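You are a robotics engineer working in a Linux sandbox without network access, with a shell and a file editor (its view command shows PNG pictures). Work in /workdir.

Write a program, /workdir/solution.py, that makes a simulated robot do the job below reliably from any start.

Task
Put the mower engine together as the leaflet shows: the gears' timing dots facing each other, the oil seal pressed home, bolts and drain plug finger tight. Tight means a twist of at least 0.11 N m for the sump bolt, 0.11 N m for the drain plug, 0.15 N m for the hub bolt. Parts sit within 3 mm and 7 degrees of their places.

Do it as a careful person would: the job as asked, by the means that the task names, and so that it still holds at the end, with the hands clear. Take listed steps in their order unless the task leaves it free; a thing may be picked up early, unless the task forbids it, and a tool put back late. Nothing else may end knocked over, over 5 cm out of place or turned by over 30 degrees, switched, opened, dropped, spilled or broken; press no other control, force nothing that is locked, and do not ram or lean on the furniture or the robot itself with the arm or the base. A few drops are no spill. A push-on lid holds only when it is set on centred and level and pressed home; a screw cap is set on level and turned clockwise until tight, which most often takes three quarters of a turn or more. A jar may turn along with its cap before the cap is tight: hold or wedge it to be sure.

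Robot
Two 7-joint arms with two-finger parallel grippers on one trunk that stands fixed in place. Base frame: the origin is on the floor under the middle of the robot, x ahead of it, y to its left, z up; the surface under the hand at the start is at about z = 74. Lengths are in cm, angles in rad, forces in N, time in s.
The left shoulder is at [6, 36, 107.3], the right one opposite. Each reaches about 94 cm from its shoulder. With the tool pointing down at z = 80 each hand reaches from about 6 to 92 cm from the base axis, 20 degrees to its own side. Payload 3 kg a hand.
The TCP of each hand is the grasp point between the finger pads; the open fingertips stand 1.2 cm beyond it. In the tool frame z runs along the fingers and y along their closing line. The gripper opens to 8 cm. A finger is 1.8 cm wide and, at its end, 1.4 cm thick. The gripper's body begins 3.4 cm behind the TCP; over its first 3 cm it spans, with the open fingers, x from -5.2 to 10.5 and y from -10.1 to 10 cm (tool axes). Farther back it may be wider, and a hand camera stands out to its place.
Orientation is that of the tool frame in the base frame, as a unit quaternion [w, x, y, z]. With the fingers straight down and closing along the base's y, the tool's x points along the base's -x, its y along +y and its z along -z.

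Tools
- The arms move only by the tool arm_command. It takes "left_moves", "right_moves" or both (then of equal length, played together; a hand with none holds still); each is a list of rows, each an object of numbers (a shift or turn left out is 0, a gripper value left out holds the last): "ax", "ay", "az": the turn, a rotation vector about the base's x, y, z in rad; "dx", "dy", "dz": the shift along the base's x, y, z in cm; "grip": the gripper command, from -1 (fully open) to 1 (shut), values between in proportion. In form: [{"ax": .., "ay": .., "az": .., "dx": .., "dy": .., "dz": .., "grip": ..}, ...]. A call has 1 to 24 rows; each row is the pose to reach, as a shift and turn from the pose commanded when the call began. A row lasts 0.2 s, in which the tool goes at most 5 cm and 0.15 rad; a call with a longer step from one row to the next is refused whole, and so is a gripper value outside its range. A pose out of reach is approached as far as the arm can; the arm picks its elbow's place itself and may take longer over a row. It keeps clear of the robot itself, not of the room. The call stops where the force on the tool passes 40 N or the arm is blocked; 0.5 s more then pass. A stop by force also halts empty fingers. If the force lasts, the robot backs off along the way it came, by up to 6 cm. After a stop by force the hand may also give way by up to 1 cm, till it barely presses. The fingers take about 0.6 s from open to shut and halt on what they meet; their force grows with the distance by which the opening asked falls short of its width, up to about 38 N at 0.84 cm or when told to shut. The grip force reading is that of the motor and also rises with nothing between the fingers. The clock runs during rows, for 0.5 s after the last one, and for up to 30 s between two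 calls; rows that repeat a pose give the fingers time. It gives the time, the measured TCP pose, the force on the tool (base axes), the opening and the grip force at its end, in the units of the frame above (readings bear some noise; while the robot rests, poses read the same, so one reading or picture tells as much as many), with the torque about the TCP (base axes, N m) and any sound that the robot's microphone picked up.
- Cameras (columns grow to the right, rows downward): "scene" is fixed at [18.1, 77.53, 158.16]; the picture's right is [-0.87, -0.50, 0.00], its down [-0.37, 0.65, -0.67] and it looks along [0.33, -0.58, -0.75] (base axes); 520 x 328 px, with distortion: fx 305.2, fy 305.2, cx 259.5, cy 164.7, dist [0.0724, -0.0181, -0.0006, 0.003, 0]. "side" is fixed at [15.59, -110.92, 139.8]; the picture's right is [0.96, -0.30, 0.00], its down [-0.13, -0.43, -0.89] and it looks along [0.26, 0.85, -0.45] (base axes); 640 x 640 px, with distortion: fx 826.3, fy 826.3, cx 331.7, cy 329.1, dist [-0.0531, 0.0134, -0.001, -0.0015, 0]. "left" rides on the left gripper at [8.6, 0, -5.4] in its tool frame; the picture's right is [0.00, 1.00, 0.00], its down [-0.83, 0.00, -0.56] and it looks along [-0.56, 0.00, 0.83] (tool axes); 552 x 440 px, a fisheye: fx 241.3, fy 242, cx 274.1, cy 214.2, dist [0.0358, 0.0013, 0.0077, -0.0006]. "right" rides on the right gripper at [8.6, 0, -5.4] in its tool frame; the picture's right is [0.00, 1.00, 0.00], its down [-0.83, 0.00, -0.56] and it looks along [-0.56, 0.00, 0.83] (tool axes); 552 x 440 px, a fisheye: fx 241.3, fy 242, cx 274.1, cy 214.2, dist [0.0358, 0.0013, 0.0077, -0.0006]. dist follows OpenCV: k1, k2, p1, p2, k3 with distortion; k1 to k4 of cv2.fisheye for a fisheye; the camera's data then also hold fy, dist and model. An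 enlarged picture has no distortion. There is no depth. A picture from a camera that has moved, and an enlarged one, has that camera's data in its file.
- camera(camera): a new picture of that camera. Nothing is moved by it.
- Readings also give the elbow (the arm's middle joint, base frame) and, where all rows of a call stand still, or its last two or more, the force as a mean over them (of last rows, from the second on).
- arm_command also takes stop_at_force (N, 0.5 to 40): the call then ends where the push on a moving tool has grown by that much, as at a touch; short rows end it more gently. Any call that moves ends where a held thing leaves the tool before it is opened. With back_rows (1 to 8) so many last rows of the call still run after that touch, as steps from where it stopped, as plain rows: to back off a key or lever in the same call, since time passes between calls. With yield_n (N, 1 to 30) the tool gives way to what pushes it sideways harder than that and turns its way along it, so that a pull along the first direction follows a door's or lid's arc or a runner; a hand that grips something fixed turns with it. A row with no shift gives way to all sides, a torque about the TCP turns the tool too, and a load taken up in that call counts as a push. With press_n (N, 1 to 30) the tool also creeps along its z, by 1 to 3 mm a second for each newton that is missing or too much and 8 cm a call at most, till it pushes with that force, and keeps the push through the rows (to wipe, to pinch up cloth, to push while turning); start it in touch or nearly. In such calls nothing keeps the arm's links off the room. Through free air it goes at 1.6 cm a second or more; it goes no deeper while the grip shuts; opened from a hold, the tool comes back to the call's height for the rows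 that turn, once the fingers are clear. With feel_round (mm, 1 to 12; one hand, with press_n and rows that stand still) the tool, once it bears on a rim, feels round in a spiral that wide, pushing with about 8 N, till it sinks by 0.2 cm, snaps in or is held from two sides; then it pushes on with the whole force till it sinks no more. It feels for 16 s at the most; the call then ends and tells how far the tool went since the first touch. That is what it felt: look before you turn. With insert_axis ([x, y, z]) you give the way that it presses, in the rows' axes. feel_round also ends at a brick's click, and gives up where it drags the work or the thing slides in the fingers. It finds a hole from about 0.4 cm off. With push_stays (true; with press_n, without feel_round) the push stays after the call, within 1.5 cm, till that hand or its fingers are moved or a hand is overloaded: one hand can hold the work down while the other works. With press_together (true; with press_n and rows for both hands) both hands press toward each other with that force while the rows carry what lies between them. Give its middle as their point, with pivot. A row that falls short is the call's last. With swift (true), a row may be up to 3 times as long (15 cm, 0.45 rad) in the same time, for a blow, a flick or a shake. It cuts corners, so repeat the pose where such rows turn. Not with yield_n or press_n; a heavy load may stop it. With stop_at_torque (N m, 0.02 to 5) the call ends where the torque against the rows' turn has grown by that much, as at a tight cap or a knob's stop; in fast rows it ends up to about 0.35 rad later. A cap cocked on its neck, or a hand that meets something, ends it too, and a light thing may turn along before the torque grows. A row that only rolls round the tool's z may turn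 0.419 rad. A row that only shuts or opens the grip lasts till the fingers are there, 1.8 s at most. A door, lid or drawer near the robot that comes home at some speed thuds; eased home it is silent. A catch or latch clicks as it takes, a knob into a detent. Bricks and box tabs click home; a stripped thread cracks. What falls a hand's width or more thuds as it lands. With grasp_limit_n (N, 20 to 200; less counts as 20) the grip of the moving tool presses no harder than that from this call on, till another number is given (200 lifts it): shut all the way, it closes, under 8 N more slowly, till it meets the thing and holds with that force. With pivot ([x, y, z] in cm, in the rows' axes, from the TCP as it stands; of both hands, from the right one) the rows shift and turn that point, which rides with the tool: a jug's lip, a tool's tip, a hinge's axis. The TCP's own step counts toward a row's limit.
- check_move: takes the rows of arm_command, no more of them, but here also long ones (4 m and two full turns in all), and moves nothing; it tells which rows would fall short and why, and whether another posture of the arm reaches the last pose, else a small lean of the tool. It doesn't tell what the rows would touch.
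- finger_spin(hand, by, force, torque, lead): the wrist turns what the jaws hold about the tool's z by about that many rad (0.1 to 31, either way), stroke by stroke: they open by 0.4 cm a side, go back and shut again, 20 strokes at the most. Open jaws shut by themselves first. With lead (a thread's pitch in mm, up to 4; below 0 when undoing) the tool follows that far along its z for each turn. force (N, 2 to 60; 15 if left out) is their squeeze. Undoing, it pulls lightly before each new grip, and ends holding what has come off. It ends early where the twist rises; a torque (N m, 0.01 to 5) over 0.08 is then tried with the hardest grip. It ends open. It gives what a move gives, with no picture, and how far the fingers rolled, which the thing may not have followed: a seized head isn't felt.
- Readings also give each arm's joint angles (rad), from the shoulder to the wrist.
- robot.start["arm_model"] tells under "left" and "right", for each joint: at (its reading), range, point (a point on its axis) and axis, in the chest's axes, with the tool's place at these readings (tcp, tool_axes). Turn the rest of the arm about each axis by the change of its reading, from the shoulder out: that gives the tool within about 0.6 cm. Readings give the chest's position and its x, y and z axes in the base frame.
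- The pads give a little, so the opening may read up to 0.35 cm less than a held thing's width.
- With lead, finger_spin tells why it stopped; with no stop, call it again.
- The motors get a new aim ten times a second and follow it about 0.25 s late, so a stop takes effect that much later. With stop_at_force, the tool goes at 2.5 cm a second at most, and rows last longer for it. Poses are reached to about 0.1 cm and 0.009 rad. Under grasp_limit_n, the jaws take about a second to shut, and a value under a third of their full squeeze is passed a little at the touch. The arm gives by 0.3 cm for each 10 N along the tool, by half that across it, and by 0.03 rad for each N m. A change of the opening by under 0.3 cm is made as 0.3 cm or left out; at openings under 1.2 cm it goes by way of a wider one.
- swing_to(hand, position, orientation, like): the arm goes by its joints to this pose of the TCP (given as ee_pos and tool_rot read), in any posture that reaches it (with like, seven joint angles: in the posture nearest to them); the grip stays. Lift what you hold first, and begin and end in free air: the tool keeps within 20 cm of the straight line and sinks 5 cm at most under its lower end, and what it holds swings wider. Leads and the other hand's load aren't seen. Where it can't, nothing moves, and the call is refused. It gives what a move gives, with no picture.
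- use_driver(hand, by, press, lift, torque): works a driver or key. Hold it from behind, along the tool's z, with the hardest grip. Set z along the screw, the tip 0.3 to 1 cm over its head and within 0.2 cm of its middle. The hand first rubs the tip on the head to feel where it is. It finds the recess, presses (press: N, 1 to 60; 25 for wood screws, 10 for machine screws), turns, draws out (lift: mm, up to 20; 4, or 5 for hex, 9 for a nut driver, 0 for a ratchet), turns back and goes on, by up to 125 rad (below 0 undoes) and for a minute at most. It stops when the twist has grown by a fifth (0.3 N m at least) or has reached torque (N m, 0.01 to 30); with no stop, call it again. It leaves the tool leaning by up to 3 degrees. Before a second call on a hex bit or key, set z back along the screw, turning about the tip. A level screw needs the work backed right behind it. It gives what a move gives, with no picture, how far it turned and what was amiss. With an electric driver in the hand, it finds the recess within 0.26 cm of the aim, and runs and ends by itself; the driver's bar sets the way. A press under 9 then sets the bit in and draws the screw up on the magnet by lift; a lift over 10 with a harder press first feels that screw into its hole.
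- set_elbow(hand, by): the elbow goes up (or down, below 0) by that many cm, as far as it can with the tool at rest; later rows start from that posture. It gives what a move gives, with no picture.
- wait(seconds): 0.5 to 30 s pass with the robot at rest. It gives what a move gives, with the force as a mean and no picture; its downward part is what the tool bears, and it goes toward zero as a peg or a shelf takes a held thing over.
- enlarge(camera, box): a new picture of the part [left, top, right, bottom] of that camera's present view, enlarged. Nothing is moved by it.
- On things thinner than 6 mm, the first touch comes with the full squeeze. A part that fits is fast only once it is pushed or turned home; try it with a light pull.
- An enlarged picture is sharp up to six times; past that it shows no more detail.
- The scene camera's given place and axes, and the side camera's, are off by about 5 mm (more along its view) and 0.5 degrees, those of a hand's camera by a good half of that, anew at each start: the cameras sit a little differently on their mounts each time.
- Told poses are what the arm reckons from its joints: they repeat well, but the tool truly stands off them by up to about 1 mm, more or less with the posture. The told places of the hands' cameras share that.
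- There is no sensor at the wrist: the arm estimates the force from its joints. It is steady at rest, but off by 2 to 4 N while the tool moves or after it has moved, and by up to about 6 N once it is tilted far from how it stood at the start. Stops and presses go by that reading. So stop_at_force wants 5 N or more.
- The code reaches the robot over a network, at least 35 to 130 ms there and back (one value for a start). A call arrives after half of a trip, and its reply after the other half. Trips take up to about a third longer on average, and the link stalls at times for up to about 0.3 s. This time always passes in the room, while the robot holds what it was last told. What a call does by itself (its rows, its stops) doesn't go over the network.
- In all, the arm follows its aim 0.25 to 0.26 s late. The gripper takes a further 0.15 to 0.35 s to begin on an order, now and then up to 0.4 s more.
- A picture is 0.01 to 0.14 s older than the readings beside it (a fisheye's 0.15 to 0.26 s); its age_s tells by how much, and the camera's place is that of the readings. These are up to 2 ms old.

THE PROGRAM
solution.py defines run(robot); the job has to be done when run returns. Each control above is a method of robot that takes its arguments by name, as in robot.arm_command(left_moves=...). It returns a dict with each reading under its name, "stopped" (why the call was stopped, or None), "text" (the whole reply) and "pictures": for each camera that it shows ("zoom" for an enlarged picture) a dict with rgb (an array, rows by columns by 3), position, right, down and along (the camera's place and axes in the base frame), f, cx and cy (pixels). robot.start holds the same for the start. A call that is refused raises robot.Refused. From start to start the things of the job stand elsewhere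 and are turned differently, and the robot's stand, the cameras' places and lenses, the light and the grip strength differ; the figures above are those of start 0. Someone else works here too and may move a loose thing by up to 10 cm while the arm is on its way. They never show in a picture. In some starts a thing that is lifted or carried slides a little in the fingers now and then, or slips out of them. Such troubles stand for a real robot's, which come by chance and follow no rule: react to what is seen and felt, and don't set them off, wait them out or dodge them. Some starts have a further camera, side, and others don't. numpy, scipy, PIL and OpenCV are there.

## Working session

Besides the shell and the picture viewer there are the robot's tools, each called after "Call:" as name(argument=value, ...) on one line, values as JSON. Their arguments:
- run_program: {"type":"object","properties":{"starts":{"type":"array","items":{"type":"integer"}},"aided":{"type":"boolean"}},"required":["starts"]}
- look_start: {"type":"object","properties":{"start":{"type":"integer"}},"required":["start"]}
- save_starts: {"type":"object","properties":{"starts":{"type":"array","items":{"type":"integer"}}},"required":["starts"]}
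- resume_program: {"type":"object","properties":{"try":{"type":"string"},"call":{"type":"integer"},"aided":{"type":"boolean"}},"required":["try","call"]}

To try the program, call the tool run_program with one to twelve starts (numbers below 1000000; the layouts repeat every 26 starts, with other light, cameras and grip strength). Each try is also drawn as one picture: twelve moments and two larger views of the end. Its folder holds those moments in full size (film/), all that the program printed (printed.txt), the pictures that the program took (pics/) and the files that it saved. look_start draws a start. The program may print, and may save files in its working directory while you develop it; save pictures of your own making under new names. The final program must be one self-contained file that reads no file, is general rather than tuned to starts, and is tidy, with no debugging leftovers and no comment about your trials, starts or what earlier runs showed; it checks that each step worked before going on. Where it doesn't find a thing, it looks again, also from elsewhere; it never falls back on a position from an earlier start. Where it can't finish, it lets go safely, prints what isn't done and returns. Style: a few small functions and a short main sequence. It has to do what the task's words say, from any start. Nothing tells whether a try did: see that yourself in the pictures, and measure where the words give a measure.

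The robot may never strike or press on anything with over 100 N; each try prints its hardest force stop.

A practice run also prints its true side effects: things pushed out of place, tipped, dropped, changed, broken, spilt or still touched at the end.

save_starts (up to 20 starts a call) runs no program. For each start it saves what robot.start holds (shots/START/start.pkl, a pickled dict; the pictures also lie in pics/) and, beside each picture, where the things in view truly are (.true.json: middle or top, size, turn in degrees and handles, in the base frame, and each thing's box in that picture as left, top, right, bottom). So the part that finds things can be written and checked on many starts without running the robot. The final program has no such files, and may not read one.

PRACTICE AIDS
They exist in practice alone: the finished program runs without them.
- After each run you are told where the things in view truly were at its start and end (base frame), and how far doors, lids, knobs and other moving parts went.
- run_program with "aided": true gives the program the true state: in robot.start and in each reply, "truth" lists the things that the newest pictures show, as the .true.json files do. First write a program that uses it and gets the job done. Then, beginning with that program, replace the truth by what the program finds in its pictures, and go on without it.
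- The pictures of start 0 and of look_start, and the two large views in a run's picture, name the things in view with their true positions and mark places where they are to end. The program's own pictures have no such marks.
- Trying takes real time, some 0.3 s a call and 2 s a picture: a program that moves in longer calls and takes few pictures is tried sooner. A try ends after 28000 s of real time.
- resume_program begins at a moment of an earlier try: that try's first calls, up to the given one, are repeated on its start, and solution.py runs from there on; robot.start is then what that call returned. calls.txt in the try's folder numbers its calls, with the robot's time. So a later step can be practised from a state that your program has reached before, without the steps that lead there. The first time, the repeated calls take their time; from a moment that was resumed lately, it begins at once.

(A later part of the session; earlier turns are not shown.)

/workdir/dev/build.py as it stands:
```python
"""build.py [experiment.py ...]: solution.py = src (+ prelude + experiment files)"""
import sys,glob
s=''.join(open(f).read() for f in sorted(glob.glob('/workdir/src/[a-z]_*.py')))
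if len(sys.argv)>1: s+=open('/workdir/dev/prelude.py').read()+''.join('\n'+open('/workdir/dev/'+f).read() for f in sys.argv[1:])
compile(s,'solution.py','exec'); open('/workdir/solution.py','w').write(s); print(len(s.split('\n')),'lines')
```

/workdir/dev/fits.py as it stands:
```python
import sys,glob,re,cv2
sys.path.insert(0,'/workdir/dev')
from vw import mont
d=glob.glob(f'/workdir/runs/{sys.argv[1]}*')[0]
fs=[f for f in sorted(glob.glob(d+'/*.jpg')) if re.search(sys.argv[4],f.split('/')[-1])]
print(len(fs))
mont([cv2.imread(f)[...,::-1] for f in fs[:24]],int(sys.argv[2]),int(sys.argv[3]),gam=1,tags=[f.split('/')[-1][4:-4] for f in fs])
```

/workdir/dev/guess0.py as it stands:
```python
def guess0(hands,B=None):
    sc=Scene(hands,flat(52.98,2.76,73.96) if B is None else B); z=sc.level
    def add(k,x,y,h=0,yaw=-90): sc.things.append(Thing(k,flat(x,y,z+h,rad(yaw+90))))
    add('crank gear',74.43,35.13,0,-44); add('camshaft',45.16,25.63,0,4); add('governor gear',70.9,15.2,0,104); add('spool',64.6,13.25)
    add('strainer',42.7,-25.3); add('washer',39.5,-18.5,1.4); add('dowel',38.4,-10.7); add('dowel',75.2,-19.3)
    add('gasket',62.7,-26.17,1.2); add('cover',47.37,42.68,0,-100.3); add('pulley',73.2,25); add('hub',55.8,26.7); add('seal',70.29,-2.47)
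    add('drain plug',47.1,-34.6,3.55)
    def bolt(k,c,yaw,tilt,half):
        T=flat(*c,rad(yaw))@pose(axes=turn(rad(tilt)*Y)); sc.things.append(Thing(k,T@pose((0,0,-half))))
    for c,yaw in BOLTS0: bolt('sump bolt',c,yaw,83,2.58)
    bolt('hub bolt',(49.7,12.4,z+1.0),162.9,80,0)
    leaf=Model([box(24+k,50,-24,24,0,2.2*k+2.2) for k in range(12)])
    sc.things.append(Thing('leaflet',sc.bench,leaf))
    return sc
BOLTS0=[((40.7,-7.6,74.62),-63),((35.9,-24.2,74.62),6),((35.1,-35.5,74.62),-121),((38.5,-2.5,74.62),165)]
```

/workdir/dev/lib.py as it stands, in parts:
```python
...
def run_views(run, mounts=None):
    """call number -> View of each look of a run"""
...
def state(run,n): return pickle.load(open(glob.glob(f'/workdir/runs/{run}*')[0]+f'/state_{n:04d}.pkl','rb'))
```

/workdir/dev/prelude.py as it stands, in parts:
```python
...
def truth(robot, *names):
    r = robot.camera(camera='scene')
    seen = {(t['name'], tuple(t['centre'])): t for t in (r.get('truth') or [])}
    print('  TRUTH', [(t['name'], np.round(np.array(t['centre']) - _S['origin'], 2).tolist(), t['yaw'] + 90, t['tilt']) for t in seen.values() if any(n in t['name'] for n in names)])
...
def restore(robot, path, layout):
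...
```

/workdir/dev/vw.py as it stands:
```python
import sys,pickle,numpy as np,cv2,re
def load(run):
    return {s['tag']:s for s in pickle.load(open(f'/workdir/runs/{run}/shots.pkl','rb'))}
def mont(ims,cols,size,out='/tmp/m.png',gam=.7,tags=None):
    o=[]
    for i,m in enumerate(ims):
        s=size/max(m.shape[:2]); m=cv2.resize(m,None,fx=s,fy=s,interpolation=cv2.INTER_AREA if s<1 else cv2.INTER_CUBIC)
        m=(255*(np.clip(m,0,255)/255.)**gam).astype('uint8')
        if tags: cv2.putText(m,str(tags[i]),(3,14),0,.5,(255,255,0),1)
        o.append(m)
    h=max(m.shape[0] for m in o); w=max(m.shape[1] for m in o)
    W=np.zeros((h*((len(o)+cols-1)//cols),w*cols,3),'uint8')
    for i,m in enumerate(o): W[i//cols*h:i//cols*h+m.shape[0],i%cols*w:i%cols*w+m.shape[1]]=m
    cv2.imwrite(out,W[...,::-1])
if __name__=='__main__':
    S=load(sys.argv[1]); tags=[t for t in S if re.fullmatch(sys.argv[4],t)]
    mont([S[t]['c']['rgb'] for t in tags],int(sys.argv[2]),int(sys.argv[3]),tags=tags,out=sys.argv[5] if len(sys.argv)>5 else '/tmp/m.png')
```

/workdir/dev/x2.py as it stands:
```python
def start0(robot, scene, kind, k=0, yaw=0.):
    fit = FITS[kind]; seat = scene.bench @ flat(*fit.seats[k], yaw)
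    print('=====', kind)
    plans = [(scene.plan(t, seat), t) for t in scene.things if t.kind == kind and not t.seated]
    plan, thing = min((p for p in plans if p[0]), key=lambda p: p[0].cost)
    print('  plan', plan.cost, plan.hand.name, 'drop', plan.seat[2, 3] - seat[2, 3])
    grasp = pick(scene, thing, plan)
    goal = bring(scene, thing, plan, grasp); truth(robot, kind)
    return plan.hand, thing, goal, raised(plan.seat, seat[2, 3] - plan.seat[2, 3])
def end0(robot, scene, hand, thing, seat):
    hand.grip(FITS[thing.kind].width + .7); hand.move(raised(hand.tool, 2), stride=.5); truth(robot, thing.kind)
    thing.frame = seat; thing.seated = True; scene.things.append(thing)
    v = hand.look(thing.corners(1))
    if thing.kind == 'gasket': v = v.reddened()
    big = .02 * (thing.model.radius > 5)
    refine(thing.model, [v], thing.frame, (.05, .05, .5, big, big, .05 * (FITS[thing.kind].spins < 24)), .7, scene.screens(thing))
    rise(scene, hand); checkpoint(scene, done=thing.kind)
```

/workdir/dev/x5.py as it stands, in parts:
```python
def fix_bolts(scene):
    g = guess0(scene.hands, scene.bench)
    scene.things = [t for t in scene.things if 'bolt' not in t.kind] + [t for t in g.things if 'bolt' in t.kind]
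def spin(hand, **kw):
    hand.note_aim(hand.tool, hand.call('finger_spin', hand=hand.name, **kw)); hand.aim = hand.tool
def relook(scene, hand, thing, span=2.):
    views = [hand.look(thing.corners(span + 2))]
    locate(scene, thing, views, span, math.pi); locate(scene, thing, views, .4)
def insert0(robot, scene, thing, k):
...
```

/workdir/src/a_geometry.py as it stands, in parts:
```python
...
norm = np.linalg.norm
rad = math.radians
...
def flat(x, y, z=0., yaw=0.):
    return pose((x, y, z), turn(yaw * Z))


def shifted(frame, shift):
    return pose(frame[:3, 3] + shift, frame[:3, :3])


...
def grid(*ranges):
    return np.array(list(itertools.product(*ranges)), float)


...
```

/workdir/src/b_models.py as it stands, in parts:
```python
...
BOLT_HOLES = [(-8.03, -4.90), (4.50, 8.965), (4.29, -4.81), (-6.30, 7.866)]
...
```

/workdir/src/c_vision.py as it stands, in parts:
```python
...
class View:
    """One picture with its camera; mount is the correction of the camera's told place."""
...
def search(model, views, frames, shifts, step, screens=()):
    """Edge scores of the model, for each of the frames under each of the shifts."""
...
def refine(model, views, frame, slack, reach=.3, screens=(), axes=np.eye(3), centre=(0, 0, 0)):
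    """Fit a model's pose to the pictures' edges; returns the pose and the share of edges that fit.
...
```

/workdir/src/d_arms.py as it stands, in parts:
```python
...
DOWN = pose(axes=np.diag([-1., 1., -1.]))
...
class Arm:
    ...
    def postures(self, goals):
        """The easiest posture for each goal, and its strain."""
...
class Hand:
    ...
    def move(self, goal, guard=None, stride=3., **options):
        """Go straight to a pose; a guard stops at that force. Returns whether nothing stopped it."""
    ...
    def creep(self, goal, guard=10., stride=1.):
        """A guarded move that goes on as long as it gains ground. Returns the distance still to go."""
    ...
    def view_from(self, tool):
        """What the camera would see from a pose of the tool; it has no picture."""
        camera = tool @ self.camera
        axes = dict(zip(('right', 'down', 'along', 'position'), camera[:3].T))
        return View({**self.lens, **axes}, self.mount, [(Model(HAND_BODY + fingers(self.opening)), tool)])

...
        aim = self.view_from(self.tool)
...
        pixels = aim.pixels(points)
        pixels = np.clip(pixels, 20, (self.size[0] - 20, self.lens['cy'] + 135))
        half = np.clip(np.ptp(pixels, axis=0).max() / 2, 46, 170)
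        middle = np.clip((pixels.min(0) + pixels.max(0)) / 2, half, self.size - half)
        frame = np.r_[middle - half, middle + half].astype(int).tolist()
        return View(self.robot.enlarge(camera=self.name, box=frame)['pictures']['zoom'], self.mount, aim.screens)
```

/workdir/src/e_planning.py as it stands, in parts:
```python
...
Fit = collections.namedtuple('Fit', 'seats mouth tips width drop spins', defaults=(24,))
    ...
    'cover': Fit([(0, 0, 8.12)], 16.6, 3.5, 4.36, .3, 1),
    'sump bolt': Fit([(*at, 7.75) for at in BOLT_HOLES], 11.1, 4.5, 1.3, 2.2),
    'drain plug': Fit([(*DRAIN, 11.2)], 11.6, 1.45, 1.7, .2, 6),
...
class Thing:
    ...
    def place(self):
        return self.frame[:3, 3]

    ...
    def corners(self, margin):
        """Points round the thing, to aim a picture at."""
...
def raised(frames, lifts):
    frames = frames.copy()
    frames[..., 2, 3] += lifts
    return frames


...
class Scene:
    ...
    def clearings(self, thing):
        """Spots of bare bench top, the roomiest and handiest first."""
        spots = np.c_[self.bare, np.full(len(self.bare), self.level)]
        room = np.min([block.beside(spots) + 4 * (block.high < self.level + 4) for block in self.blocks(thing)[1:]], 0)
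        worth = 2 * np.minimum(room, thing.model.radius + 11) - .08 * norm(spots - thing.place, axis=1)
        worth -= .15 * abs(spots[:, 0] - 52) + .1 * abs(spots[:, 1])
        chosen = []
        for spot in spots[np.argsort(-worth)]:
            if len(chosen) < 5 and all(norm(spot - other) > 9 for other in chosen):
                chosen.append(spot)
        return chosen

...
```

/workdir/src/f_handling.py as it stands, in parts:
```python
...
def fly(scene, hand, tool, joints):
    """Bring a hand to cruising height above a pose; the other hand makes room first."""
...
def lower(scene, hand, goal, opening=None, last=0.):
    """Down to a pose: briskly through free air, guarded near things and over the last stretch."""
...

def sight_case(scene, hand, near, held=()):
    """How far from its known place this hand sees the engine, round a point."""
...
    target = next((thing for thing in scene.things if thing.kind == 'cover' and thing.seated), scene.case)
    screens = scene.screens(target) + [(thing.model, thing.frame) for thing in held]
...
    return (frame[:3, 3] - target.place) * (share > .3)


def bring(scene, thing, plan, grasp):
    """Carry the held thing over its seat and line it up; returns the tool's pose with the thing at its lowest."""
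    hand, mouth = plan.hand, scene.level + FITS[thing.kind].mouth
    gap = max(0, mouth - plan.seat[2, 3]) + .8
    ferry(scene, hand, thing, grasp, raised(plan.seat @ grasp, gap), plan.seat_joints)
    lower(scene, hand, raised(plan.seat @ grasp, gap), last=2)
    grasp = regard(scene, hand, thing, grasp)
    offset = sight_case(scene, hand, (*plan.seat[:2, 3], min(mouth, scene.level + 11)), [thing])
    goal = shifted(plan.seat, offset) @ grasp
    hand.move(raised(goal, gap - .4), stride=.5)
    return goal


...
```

View /tmp/m.png

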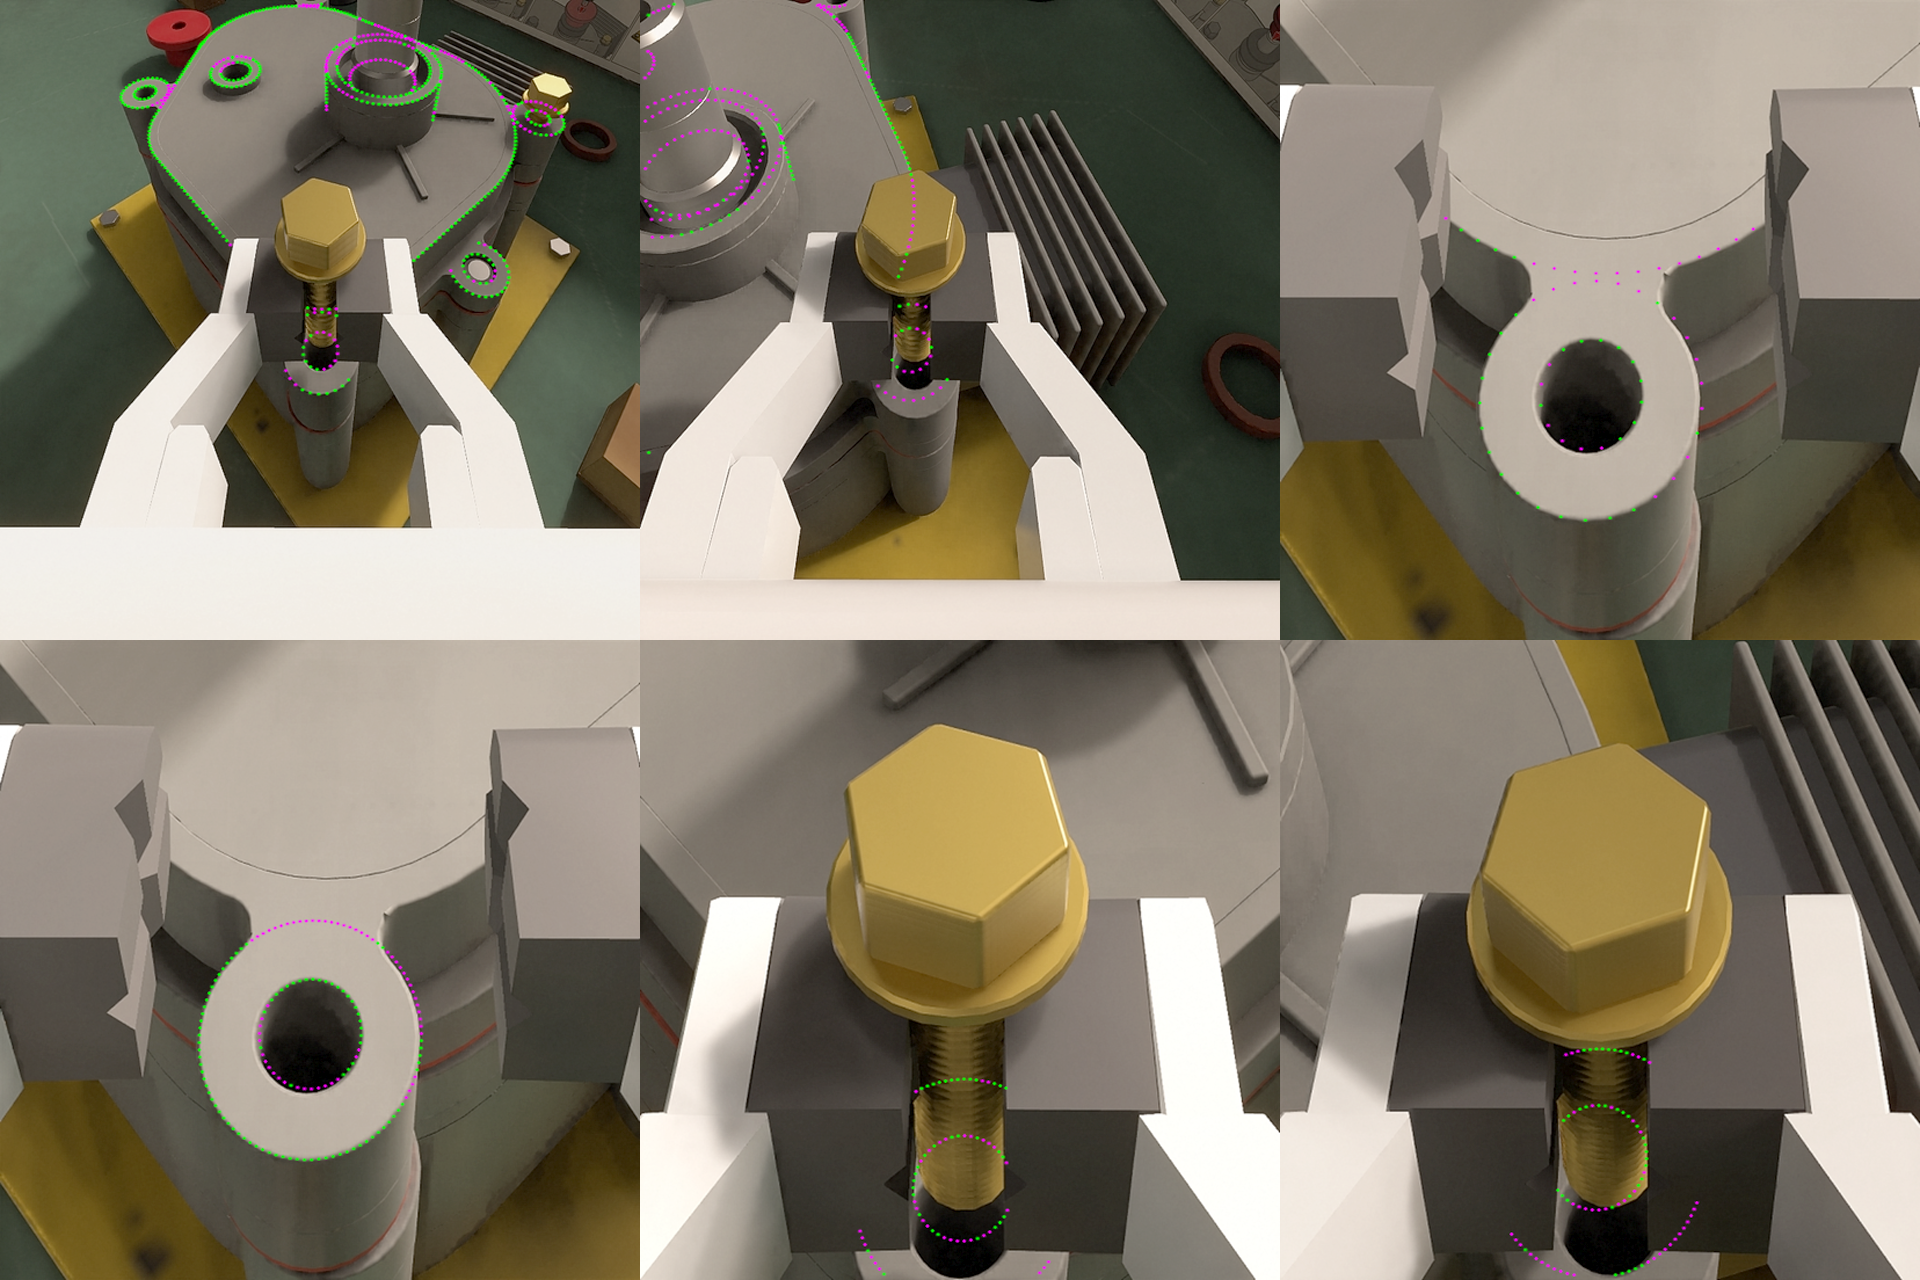

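```bash
cd /workdir
python3 - <<'E'
p='/workdir/src/d_arms.py'; s=open(p).read()
s=s.replace('''    def look(self, points):
        """An enlarged picture that takes in the points."""
        aim = self.view_from(self.tool)
''','''    def look(self, points=None):
        """An enlarged picture that takes in the points, or else the whole picture."""
        aim = self.view_from(self.tool)
        if points is None:
            return View(self.robot.camera(camera=self.name)['pictures'][self.name], self.mount, aim.screens)
''')
open(p,'w').write(s)
p='/workdir/src/f_handling.py'; s=open(p).read()
a=s.index('def sight_case'); b=s.index('def bring')
s=s[:a]+'''def sight_case(scene, hand, near, held=()):
    """How far from its known place this hand sees the engine, round a point."""
    views = [hand.look(), hand.look(near + 4 * grid((-1, 1), (-1, 1), (0,)))]
    target = next((thing for thing in scene.things if thing.kind == 'cover' and thing.seated), scene.case)
    screens = scene.screens(target) + [(thing.model, thing.frame) for thing in held]
    shifts = grid(*[np.linspace(-.4, .4, 11)] * 2, (-.12, 0, .12))
    scores = search(target.model, views, [target.frame], shifts, .08, screens)[0] - .1 * norm(shifts, axis=1)
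    frame, share = refine(target.model, views, shifted(target.frame, shifts[scores.argmax()]),
                          (.1, .1, .06, 0, 0, 0), .12, screens)
    return (frame[:3, 3] - target.place) * (share > .3)


'''+s[b:]
open(p,'w').write(s)
p='/workdir/src/e_planning.py'; s=open(p).read()
s=s.replace("worth = np.minimum(room, thing.model.radius + 9) - .08","worth = 2 * np.minimum(room, thing.model.radius + 11) - .08")
s=s.replace("Fit([(*at, 8) for at in BOLT_HOLES], 11.1, 4.45, 1.3, 2.)","Fit([(*at, 7.75) for at in BOLT_HOLES], 11.1, 4.5, 1.3, 2.2)")
open(p,'w').write(s)
E
cat > dev/x8.py <<'E'
def run(robot):
    robot, scene, _ = restore(robot, '/workdir/runs/017_start0/state_0350.pkl', 0)
    thing = next(t for t in scene.things if t.kind == 'sump bolt' and t.seated); thing.frame = raised(thing.frame, -.25)
    hand = scene.hands[0]
    try:
        tool = flat(*thing.place[:2], thing.place[2] + 4.5 + 1.2, rad(131.7 + 180)) @ DOWN
        j, s = hand.arm.postures(tool[None]); print(j, s)
        fly(scene, hand, tool, j[0]); lower(scene, hand, raised(tool, 2.5), 3)
        off = sight_case(scene, hand, thing.place + 3 * Z)
        hand.creep(shifted(tool, off), stride=.5); truth(robot, 'sump bolt')
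        for by in (.5, 1., 2., 3., 6.):
            spin(hand, by=by, lead=1.25, torque=.2); truth(robot, 'sump bolt'); hand.look(thing.corners(1))
        for k in range(3):
            spin(hand, by=31, lead=1.25, torque=.2); truth(robot, 'sump bolt'); hand.look(thing.corners(1))
            if hand.readings['stopped']: break
    except (Trouble, robot.Refused) as e:
        print('TROUBLE', e)
E
python3 dev/build.py guess0.py x2.py x5.py x8.py
```

```text
1193 lines
```

Call:
resume_program(try="017_start0", call=350, aided=true)

```text
start 0: the program ran to its end; ended at 558 s after 26 calls; force stops 0; side effects: none; picture: runs/019_start0/film.png
truly, at the start (base frame, cm): crank gear middle [74.5, 35.2, 75.1], turned -44.0 degrees; camshaft middle [45.2, 25.7, 78.0], turned 4.0 degrees; governor gear middle [70.9, 15.2, 75.1], turned 104.0 degrees; governor spool middle [64.6, 13.3, 74.7], turned 79.0 degrees; oil strainer middle [42.7, -25.3, 75.5], turned -86.0 degrees; thrust washer middle [39.5, -18.5, 75.5], turned -90.0 degrees; dowel pin middle [75.2, -19.3, 75.2], turned -74.0 degrees; dowel pin middle [38.4, -10.7, 75.2], turned 82.0 degrees; sump gasket middle [61.1, -23.8, 75.3], turned -90.0 degrees; sump cover middle [46.2, 45.4, 76.6], turned -100.0 degrees; drive pulley middle [73.2, 25.0, 74.9], turned 44.0 degrees; drive hub middle [55.9, 26.7, 75.6], turned -152.0 degrees; oil seal middle [70.3, -2.4, 74.4], turned -92.0 degrees; sump bolt middle [35.9, -24.2, 74.6], turned -108.0 degrees; sump bolt middle [35.1, -35.5, 74.6], turned -31.0 degrees; sump bolt middle [40.7, -7.6, 74.7], turned 27.0 degrees
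truly, at the end (base frame, cm): camshaft middle [53.0, 8.2, 80.4], turned -91.0 degrees; sump gasket middle [51.3, 5.2, 82.1], turned -90.0 degrees; sump cover middle [51.4, 5.2, 84.8], turned -90.0 degrees; drive pulley middle [73.2, 25.0, 74.9], turned 44.0 degrees; drive hub middle [55.9, 26.7, 75.6], turned -152.0 degrees; oil seal middle [70.3, -2.4, 74.4], turned -92.0 degrees; sump bolt middle [35.9, -24.2, 74.6], turned -108.0 degrees; sump bolt middle [59.3, -13.6, 74.7], turned -29.0 degrees; sump bolt middle [40.7, -7.6, 74.7], turned 27.0 degrees; sump bolt middle [38.6, -2.5, 74.6], turned -85.0 degrees; drain plug middle [47.0, -34.5, 78.9], turned -90.0 degrees; hub bolt middle [48.1, 12.9, 75.5], turned 19.0 degrees; leaflet middle [89.2, 3.4, 87.3], turned -93.0 degrees
5, 0.6, -1.7] M[-0.13, -0.17, 0.03] o0.0 g20.1 fingers rolled: 0.0 strokes: 0 stopped: the jaws are shut, and hold nothing
  TRUTH [('sump bolt', [-17.09, -26.95, 0.52], -18.0, 83), ('sump bolt', [6.31, -16.35, 0.62], 61.0, 83), ('sump bolt', [-12.29, -10.35, 0.62], 117.0, 83), ('sump bolt', [-14.39, -5.25, 0.52], 5.0, 83)]
   362 t548 finge l  {'by': 1.0, 'lead': 1.25, 'torque': 0.2} -> [4.24, -4.76, 13.62] side 132 tilt 0.1 F[-1.5, 0.7, -1.7] M[-0.13, -0.17, 0.03] o0.0 g20.3 fingers rolled: 0.0 strokes: 0 stopped: the jaws are shut, and hold nothing
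  TRUTH [('sump bolt', [-17.09, -26.95, 0.52], -18.0, 83), ('sump bolt', [6.31, -16.35, 0.62], 61.0, 83), ('sump bolt', [-12.29, -10.35, 0.62], 117.0, 83), ('sump bolt', [-14.39, -5.25, 0.52], 5.0, 83)]
   365 t551 finge l  {'by': 2.0, 'lead': 1.25, 'torque': 0.2} -> [4.24, -4.76, 13.62] side 132 tilt 0.1 F[-1.5, 0.6, -1.7] M[-0.12, -0.16, 0.02] o0.0 g20.2 fingers rolled: 0.0 strokes: 0 stopped: the jaws are shut, and hold nothing
  TRUTH [('sump bolt', [-17.09, -26.95, 0.52], -18.0, 83), ('sump bolt', [6.31, -16.35, 0.62], 61.0, 83), ('sump bolt', [-12.29, -10.35, 0.62], 117.0, 83), ('sump bolt', [-14.39, -5.25, 0.52], 5.0, 83)]
   368 t553 finge l  {'by': 3.0, 'lead': 1.25, 'torque': 0.2} -> [4.24, -4.76, 13.62] side 132 tilt 0.1 F[-1.6, 0.6, -1.7] M[-0.11, -0.18, 0.02] o0.0 g19.8 fingers rolled: 0.0 strokes: 0 stopped: the jaws are shut, and hold nothing
  TRUTH [('sump bolt', [-17.09, -26.95, 0.52], -18.0, 83), ('sump bolt', [6.31, -16.35, 0.62], 61.0, 83), ('sump bolt', [-12.29, -10.35, 0.62], 117.0, 83), ('sump bolt', [-14.39, -5.25, 0.52], 5.0, 83)]
   371 t555 finge l  {'by': 6.0, 'lead': 1.25, 'torque': 0.2} -> [4.24, -4.76, 13.62] side 132 tilt 0.1 F[-1.5, 0.7, -1.7] M[-0.12, -0.17, 0.02] o0.0 g20.1 fingers rolled: 0.0 strokes: 0 stopped: the jaws are shut, and hold nothing
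  TRUTH [('sump bolt', [-17.09, -26.95, 0.52], -18.0, 83), ('sump bolt', [6.31, -16.35, 0.62], 61.0, 83), ('sump bolt', [-12.29, -10.35, 0.62], 117.0, 83), ('sump bolt', [-14.39, -5.25, 0.52], 5.0, 83)]
   374 t557 finge l  {'by': 31, 'lead': 1.25, 'torque': 0.2} -> [4.24, -4.76, 13.62] side 132 tilt 0.1 F[-1.5, 0.6, -1.8] M[-0.11, -0.16, 0.02] o0.0 g20.4 fingers rolled: 0.0 strokes: 0 stopped: the jaws are shut, and hold nothing
  TRUTH [('sump bolt', [-17.09, -26.95, 0.52], -18.0, 83), ('sump bolt', [6.31, -16.35, 0.62], 61.0, 83), ('sump bolt', [-12.29, -10.35, 0.62], 117.0, 83), ('sump bolt', [-14.39, -5.25, 0.52], 5.0, 83)]
```

```bash
cd /workdir; cat > dev/x6.py <<'E'
def screw0(robot, scene, thing, side, bys):
    hand = scene.hands[0]
    tool = flat(*thing.place[:2], thing.place[2] + 4.5 + 1.2, rad(side + 180)) @ DOWN
    j, s = hand.arm.postures(tool[None]); print(j, s)
    fly(scene, hand, tool, j[0]); lower(scene, hand, raised(tool, 2.5), 3)
    off = sight_case(scene, hand, thing.place + 3 * Z)
    hand.creep(shifted(tool, off), stride=.5); truth(robot, 'sump bolt')
    for by in bys:
        spin(hand, by=by, lead=1.25, torque=.2); stop = hand.readings['stopped']; truth(robot, 'sump bolt'); hand.look(thing.corners(1))
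        if stop: break
def run(robot):
    robot, scene, _ = restore(robot, '/workdir/runs/015_start0/state_0313.pkl', 0)
    fix_bolts(scene)
    h = scene.hands[0]
    try:
        bolts = sorted((t for t in scene.things if t.kind == 'sump bolt'), key=lambda t: t.place[1])
        tool = flat(42, -18, scene.level + 25, 0) @ DOWN
        fly(scene, h, tool, h.arm.postures(tool[None])[0][0]); h.move(tool, grip=8)
        for b in bolts[:2]: relook(scene, h, b)
        tool = flat(40, -8, scene.level + 25, 0) @ DOWN
        h.move(tool)
        for b in bolts[2:]: relook(scene, h, b)
        for k, b in zip((2, 0), bolts): insert0(robot, scene, b, k)
        screw0(robot, scene, bolts[1], 211, (.5, 1., 2., 3., 6., 31, 31, 31))
    except (Trouble, robot.Refused) as e:
        print('TROUBLE', e)
E
python3 dev/build.py guess0.py x2.py x5.py x6.py
```

```text
1202 lines
```

Call:
resume_program(try="015_start0", call=313, aided=true)

```text
start 0: the program ran to its end; ended at 584 s after 75 calls; force stops 0; side effects: en bolt0 on the floor; picture: runs/020_start0/film.png
truly, at the start (base frame, cm): crank gear middle [74.5, 35.2, 75.1], turned -44.0 degrees; camshaft middle [45.2, 25.7, 78.0], turned 4.0 degrees; governor gear middle [70.9, 15.2, 75.1], turned 104.0 degrees; governor spool middle [64.6, 13.3, 74.7], turned 79.0 degrees; oil strainer middle [42.7, -25.3, 75.5], turned -86.0 degrees; thrust washer middle [39.5, -18.5, 75.5], turned -90.0 degrees; dowel pin middle [75.2, -19.3, 75.2], turned -74.0 degrees; dowel pin middle [38.4, -10.7, 75.2], turned 82.0 degrees; sump gasket middle [61.1, -23.8, 75.3], turned -90.0 degrees; sump cover middle [46.2, 45.4, 76.6], turned -100.0 degrees; drive pulley middle [73.2, 25.0, 74.9], turned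 44.0 degrees; drive hub middle [55.9, 26.7, 75.6], turned -152.0 degrees; oil seal middle [70.3, -2.4, 74.4], turned -92.0 degrees; sump bolt middle [35.9, -24.2, 74.6], turned -108.0 degrees; sump bolt middle [35.1, -35.5, 74.6], turned -31.0 degrees; sump bolt middle [40.7, -7.6, 74.7], turned 27.0 degrees
truly, at the end (base frame, cm): dowel pin middle [51.1, -3.5, 82.0], turned -12.0 degrees; sump gasket middle [51.4, 5.2, 82.1], turned -90.0 degrees; sump cover middle [51.4, 5.2, 84.8], turned -90.0 degrees; drive pulley middle [73.2, 25.0, 74.9], turned 44.0 degrees; drive hub middle [55.9, 26.7, 75.6], turned -152.0 degrees; oil seal middle [70.3, -2.4, 74.4], turned -92.0 degrees; sump bolt middle [14.5, -13.4, 0.7], turned -80.0 degrees; sump bolt middle [57.3, -2.0, 84.3], turned -101.0 degrees; sump bolt middle [40.7, -7.6, 74.7], turned 27.0 degrees; sump bolt middle [38.6, -2.5, 74.6], turned -85.0 degrees; drain plug middle [47.0, -34.5, 78.9], turned -90.0 degrees; hub bolt middle [48.1, 12.9, 75.5], turned 19.0 degrees; leaflet middle [89.2, 3.4, 87.3], turned -93.0 degrees
35, 0.62], 117.0, 83), ('sump bolt', [-14.39, -5.25, 0.52], 5.0, 83), ('hub bolt', [-4.89, 10.15, 1.42], 109.0, 75)]
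   374 t566 arm_c l 2x[0.0, 0.0, 0.0, 0.0, 0.0, 0.0] g2.5  -> [-8.63, -5.46, 14.07] side 33 tilt 88.2 F[-2.2, 1.0, 2.1] M[-0.22, 0.23, -0.09] o2.52 g0.0
  TRUTH [('sump bolt', [-9.29, -6.05, 12.42], -72.0, 55), ('sump bolt', [4.31, -4.75, 10.22], -11.0, 0), ('sump bolt', [-12.29, -10.35, 0.62], 117.0, 83), ('sump bolt', [-14.39, -5.25, 0.52], 5.0, 83), ('hub bolt', [-4.89, 10.15, 1.42], 109.0, 75)]
   376 t568 arm_c l 8x[-0.06, -0.06, 2.52, -0.0, 0.0, -0.0]  -> [-8.62, -5.42, 16.55] side 29 tilt 88.0 F[-1.4, 1.9, 2.3] M[-0.21, 0.25, -0.14] o2.52 g0.1 heard: thud
  fit_0377_020_sumpbolt share 0.31 at [-8.013 -4.938  7.405] yaw 0.0 axis [0. 0. 1.] moved [ 0.017 -0.038 -0.345] turned [0. 0. 0.]
   378 t571 arm_c l 9x[0.0, 0.0, 17.45, 0.0, 0.0, 0.0]  -> [-8.59, -5.39, 34.06] side 29 tilt 88.0 F[-0.3, 2.0, 0.2] M[-0.15, 0.0, -0.03] o2.52 g0.2
CHECKPOINT 378 {}
[[ 0.779  0.296 -0.005  2.241  0.002  0.605  1.314]] [0.]
   379 t574 swing l   -> [-7.96, -4.87, 34.05] side -149 tilt 0.2 F[-2.6, 0.7, -1.2] M[-0.05, -0.26, -0.05] o2.52 g0.1 dq 0.49 q [0.918, -0.014, -0.145, 2.059, 0.0, 1.094, 1.316]
   380 t576 arm_c l 7x[0.0, 0.0, -17.86, 0.0, 0.0, 0.0] g3.0  -> [-8.04, -4.88, 16.12] side -149 tilt 0.2 F[-0.1, 1.0, -1.0] M[-0.09, -0.05, -0.02] o3.02 g0.1
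   381 t578 arm_c l 3x[0.0, 0.0, -0.19, 0.0, 0.0, 0.0] {'stop_at_force': 10.0} -> [-8.05, -4.88, 15.98] side -149 tilt 0.2 F[-0.2, 2.4, -0.2] M[-0.21, 0.0, 0.02] o3.02 g0.0
  fit_0383_021_cover share 0.88 at [0.035 0.045 8.22 ] yaw -0.0 axis [ 0. -0.  1.] moved [ 0.035  0.045 -0.02 ] turned [0. 0. 0.]
   384 t580 arm_c l 7x[0.04, 0.04, -2.4, 0.0, 0.0, 0.0] {'stop_at_force': 10.0} -> [-8.05, -4.89, 13.56] side -149 tilt 0.2 F[0.0, 2.4, -0.1] M[-0.16, 0.02, 0.01] o3.02 g0.0
  TRUTH [('sump bolt', [-38.49, -16.15, -73.38], 10.0, 83), ('sump bolt', [4.31, -4.75, 10.22], -11.0, 0), ('sump bolt', [-12.29, -10.35, 0.62], 117.0, 83), ('sump bolt', [-14.39, -5.25, 0.52], 5.0, 83)]
   386 t583 finge l  {'by': 0.5, 'lead': 1.25, 'torque': 0.2} -> [-8.0, -4.87, 13.58] side -149 tilt 0.2 F[-0.9, 1.7, -1.0] M[-0.19, -0.18, -0.07] o0.0 g21.4 fingers rolled: 0.0 strokes: 0 stopped: the jaws are shut, and hold nothing
  TRUTH [('sump bolt', [-38.49, -16.15, -73.38], 10.0, 83), ('sump bolt', [4.31, -4.75, 10.22], -11.0, 0), ('sump bolt', [-12.29, -10.35, 0.62], 117.0, 83), ('sump bolt', [-14.39, -5.25, 0.52], 5.0, 83)]
```

```bash
cd /workdir && sed -E "s/, \('sump bolt', \[-12.29.*//" runs/020_start0/printed.txt | grep -E "^   (33[89]|34[0-9]|36[4-9]|37[0-4]) |fit_03(4|6|7)|TRUTH|left" | cut -c1-230 | head -40; python3 dev/fits.py 020 3 560 "03[467]"
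```

```text
plan 4.242643683133068 left 0.780000023094294 1.4456072081625564
   338 t524 swing l   -> [4.14, -5.42, 16.06] side 75 tilt 82.8 F[1.0, 0.5, 0.2] M[-0.12, 0.11, -0.03] o0.6 g37.6 dq 0.00 q [1.07, 1.15, -0.213, 1.025, -0.88, 1.972, -0.857]
   339 t525 arm_c l 4x[0.0, 0.0, -1.04, 0.0, 0.0, 0.0] {'stop_at_force': 10.0} -> [4.16, -5.4, 15.01] side 74 tilt 82.8 F[0.9, 1.9, 0.7] M[-0.17, 0.18, -0.03] o0.6 g37.9
  fit_0340_011_sumpbolt share 0.69 at [ 4.233 -4.907 11.917] yaw 75.1 axis [-0.  0.  1.] moved [-0.082 -0.101 -0.002] turned [0. 0. 0.]
  fit_0340_012_sumpbolt share 0.79 at [ 4.269 -4.935 11.84 ] yaw 75.1 axis [-0.009  0.     1.   ] moved [-0.046 -0.129 -0.079] turned [-0.016 -0.532 -0.   ]
  fit_0342_013_cover share 0.76 at [-0.092 -0.243  8.085] yaw -0.0 axis [ 0. -0.  1.] moved [-0.012 -0.003  0.085] turned [0. 0. 0.]
   343 t527 arm_c l 3x[-0.02, -0.12, -0.36, 0.0, 0.01, 0.0]  -> [4.08, -5.53, 14.65] side 69 tilt 82.7 F[1.0, 1.1, 1.3] M[-0.11, 0.12, 0.03] o0.6 g38.2
  TRUTH [('sump bolt', [-17.09, -26.95, 0.52], -18.0, 83), ('sump bolt', [4.31, -4.75, 14.02], -26.0, 1)
   345 t530 arm_c l 12x[0.0, 0.0, -2.3, 0.0, 0.0, 0.0] {'stop_at_force': 10} -> [4.05, -5.53, 12.37] side 69 tilt 82.7 F[0.8, 3.1, 1.5] M[-0.25, 0.04, -0.18] o0.6 g38.2
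left 0.07952960156626925
  TRUTH [('sump bolt', [-17.09, -26.95, 0.52], -18.0, 83), ('sump bolt', [4.31, -4.75, 11.72], -26.0, 1)
   347 t532 arm_c l 2x[0.0, 0.0, 0.0, 0.0, 0.0, 0.0] g2.5  -> [4.05, -5.53, 12.37] side 69 tilt 82.7 F[0.8, 3.1, 1.7] M[-0.24, 0.05, -0.18] o2.52 g0.1
  TRUTH [('sump bolt', [-17.09, -26.95, 0.52], -18.0, 83), ('sump bolt', [4.31, -4.75, 10.22], -11.0, 0)
   349 t534 arm_c l 8x[-0.07, -0.01, 2.54, 0.0, 0.0, 0.0]  -> [4.01, -5.54, 14.86] side 69 tilt 82.7 F[0.5, 1.7, 0.7] M[-0.21, 0.04, -0.1] o2.52 g0.1
plan 4.140047312927626 left 0.780000023094294 1.3995390994289068
   364 t558 swing l   -> [-8.48, -5.33, 16.0] side 43 tilt 84.7 F[-0.7, 3.0, 0.1] M[-0.09, 0.0, -0.13] o0.62 g38.4 dq 0.02 q [1.292, 0.663, -0.141, 1.913, -1.148, 1.628, -0.56]
   365 t560 arm_c l 4x[0.0, 0.0, -1.07, 0.0, 0.0, 0.0] {'stop_at_force': 10.0} -> [-8.48, -5.32, 14.94] side 42 tilt 84.6 F[0.0, 1.3, 0.9] M[-0.2, 0.07, -0.08] o0.62 g38.0
  fit_0366_017_sumpbolt share 0.72 at [-8.135 -4.981 11.915] yaw 44.8 axis [0.001 0.001 1.   ] moved [-0.088 -0.073 -0.008] turned [0. 0. 0.]
  fit_0366_018_sumpbolt share 0.80 at [-8.309 -5.19  11.845] yaw 44.8 axis [0.041 0.047 0.998] moved [-0.262 -0.282 -0.078] turned [-2.686  2.256  0.014]
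  fit_0368_019_cover share 0.79 at [-0.215 -0.174  8.042] yaw -0.0 axis [ 0. -0.  1.] moved [ 0.025 -0.014  0.042] turned [0. 0. 0.]
   369 t562 arm_c l 3x[-0.08, -0.04, -0.42, 0.05, -0.04, -0.0]  -> [-8.57, -5.4, 14.51] side 36 tilt 88.0 F[-1.0, 1.1, 1.8] M[-0.23, 0.18, -0.03] o0.62 g38.4
  TRUTH [('sump bolt', [-7.99, -4.75, 14.12], -34.0, 3), ('sump bolt', [4.31, -4.75, 10.22], -11.0, 0)
   371 t563 arm_c l 12x[0.0, 0.0, -2.35, -0.0, -0.0, 0.0] {'stop_at_force': 10} -> [-8.58, -5.4, 14.05] side 47 tilt 88.2 F[-1.0, 3.0, 1.0] M[-0.13, 0.11, -0.17] o0.62 g37.9 stopped in row 5 (left hand): the force on the tool chan
   372 t564 arm_c l 10x[0.04, 0.05, -1.9, 0.01, 0.01, 0.0] {'stop_at_force': 10} -> [-8.57, -5.4, 14.05] side 31 tilt 88.3 F[-0.4, 2.6, 2.5] M[-0.29, 0.22, -0.13] o0.62 g38.4 stopped in row 3 (left hand): the force on the tool cha
left 1.9029571421847642
  TRUTH [('sump bolt', [-7.99, -4.85, 13.62], -34.0, 4), ('sump bolt', [4.31, -4.75, 10.22], -11.0, 0)
   374 t566 arm_c l 2x[0.0, 0.0, 0.0, 0.0, 0.0, 0.0] g2.5  -> [-8.63, -5.46, 14.07] side 33 tilt 88.2 F[-2.2, 1.0, 2.1] M[-0.22, 0.23, -0.09] o2.52 g0.0
  TRUTH [('sump bolt', [-9.29, -6.05, 12.42], -72.0, 55), ('sump bolt', [4.31, -4.75, 10.22], -11.0, 0)
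  fit_0377_020_sumpbolt share 0.31 at [-8.013 -4.938  7.405] yaw 0.0 axis [0. 0. 1.] moved [ 0.017 -0.038 -0.345] turned [0. 0. 0.]
  TRUTH [('sump bolt', [-38.49, -16.15, -73.38], 10.0, 83), ('sump bolt', [4.31, -4.75, 10.22], -11.0, 0)
  TRUTH [('sump bolt', [-38.49, -16.15, -73.38], 10.0, 83), ('sump bolt', [4.31, -4.75, 10.22], -11.0, 0)
7
```

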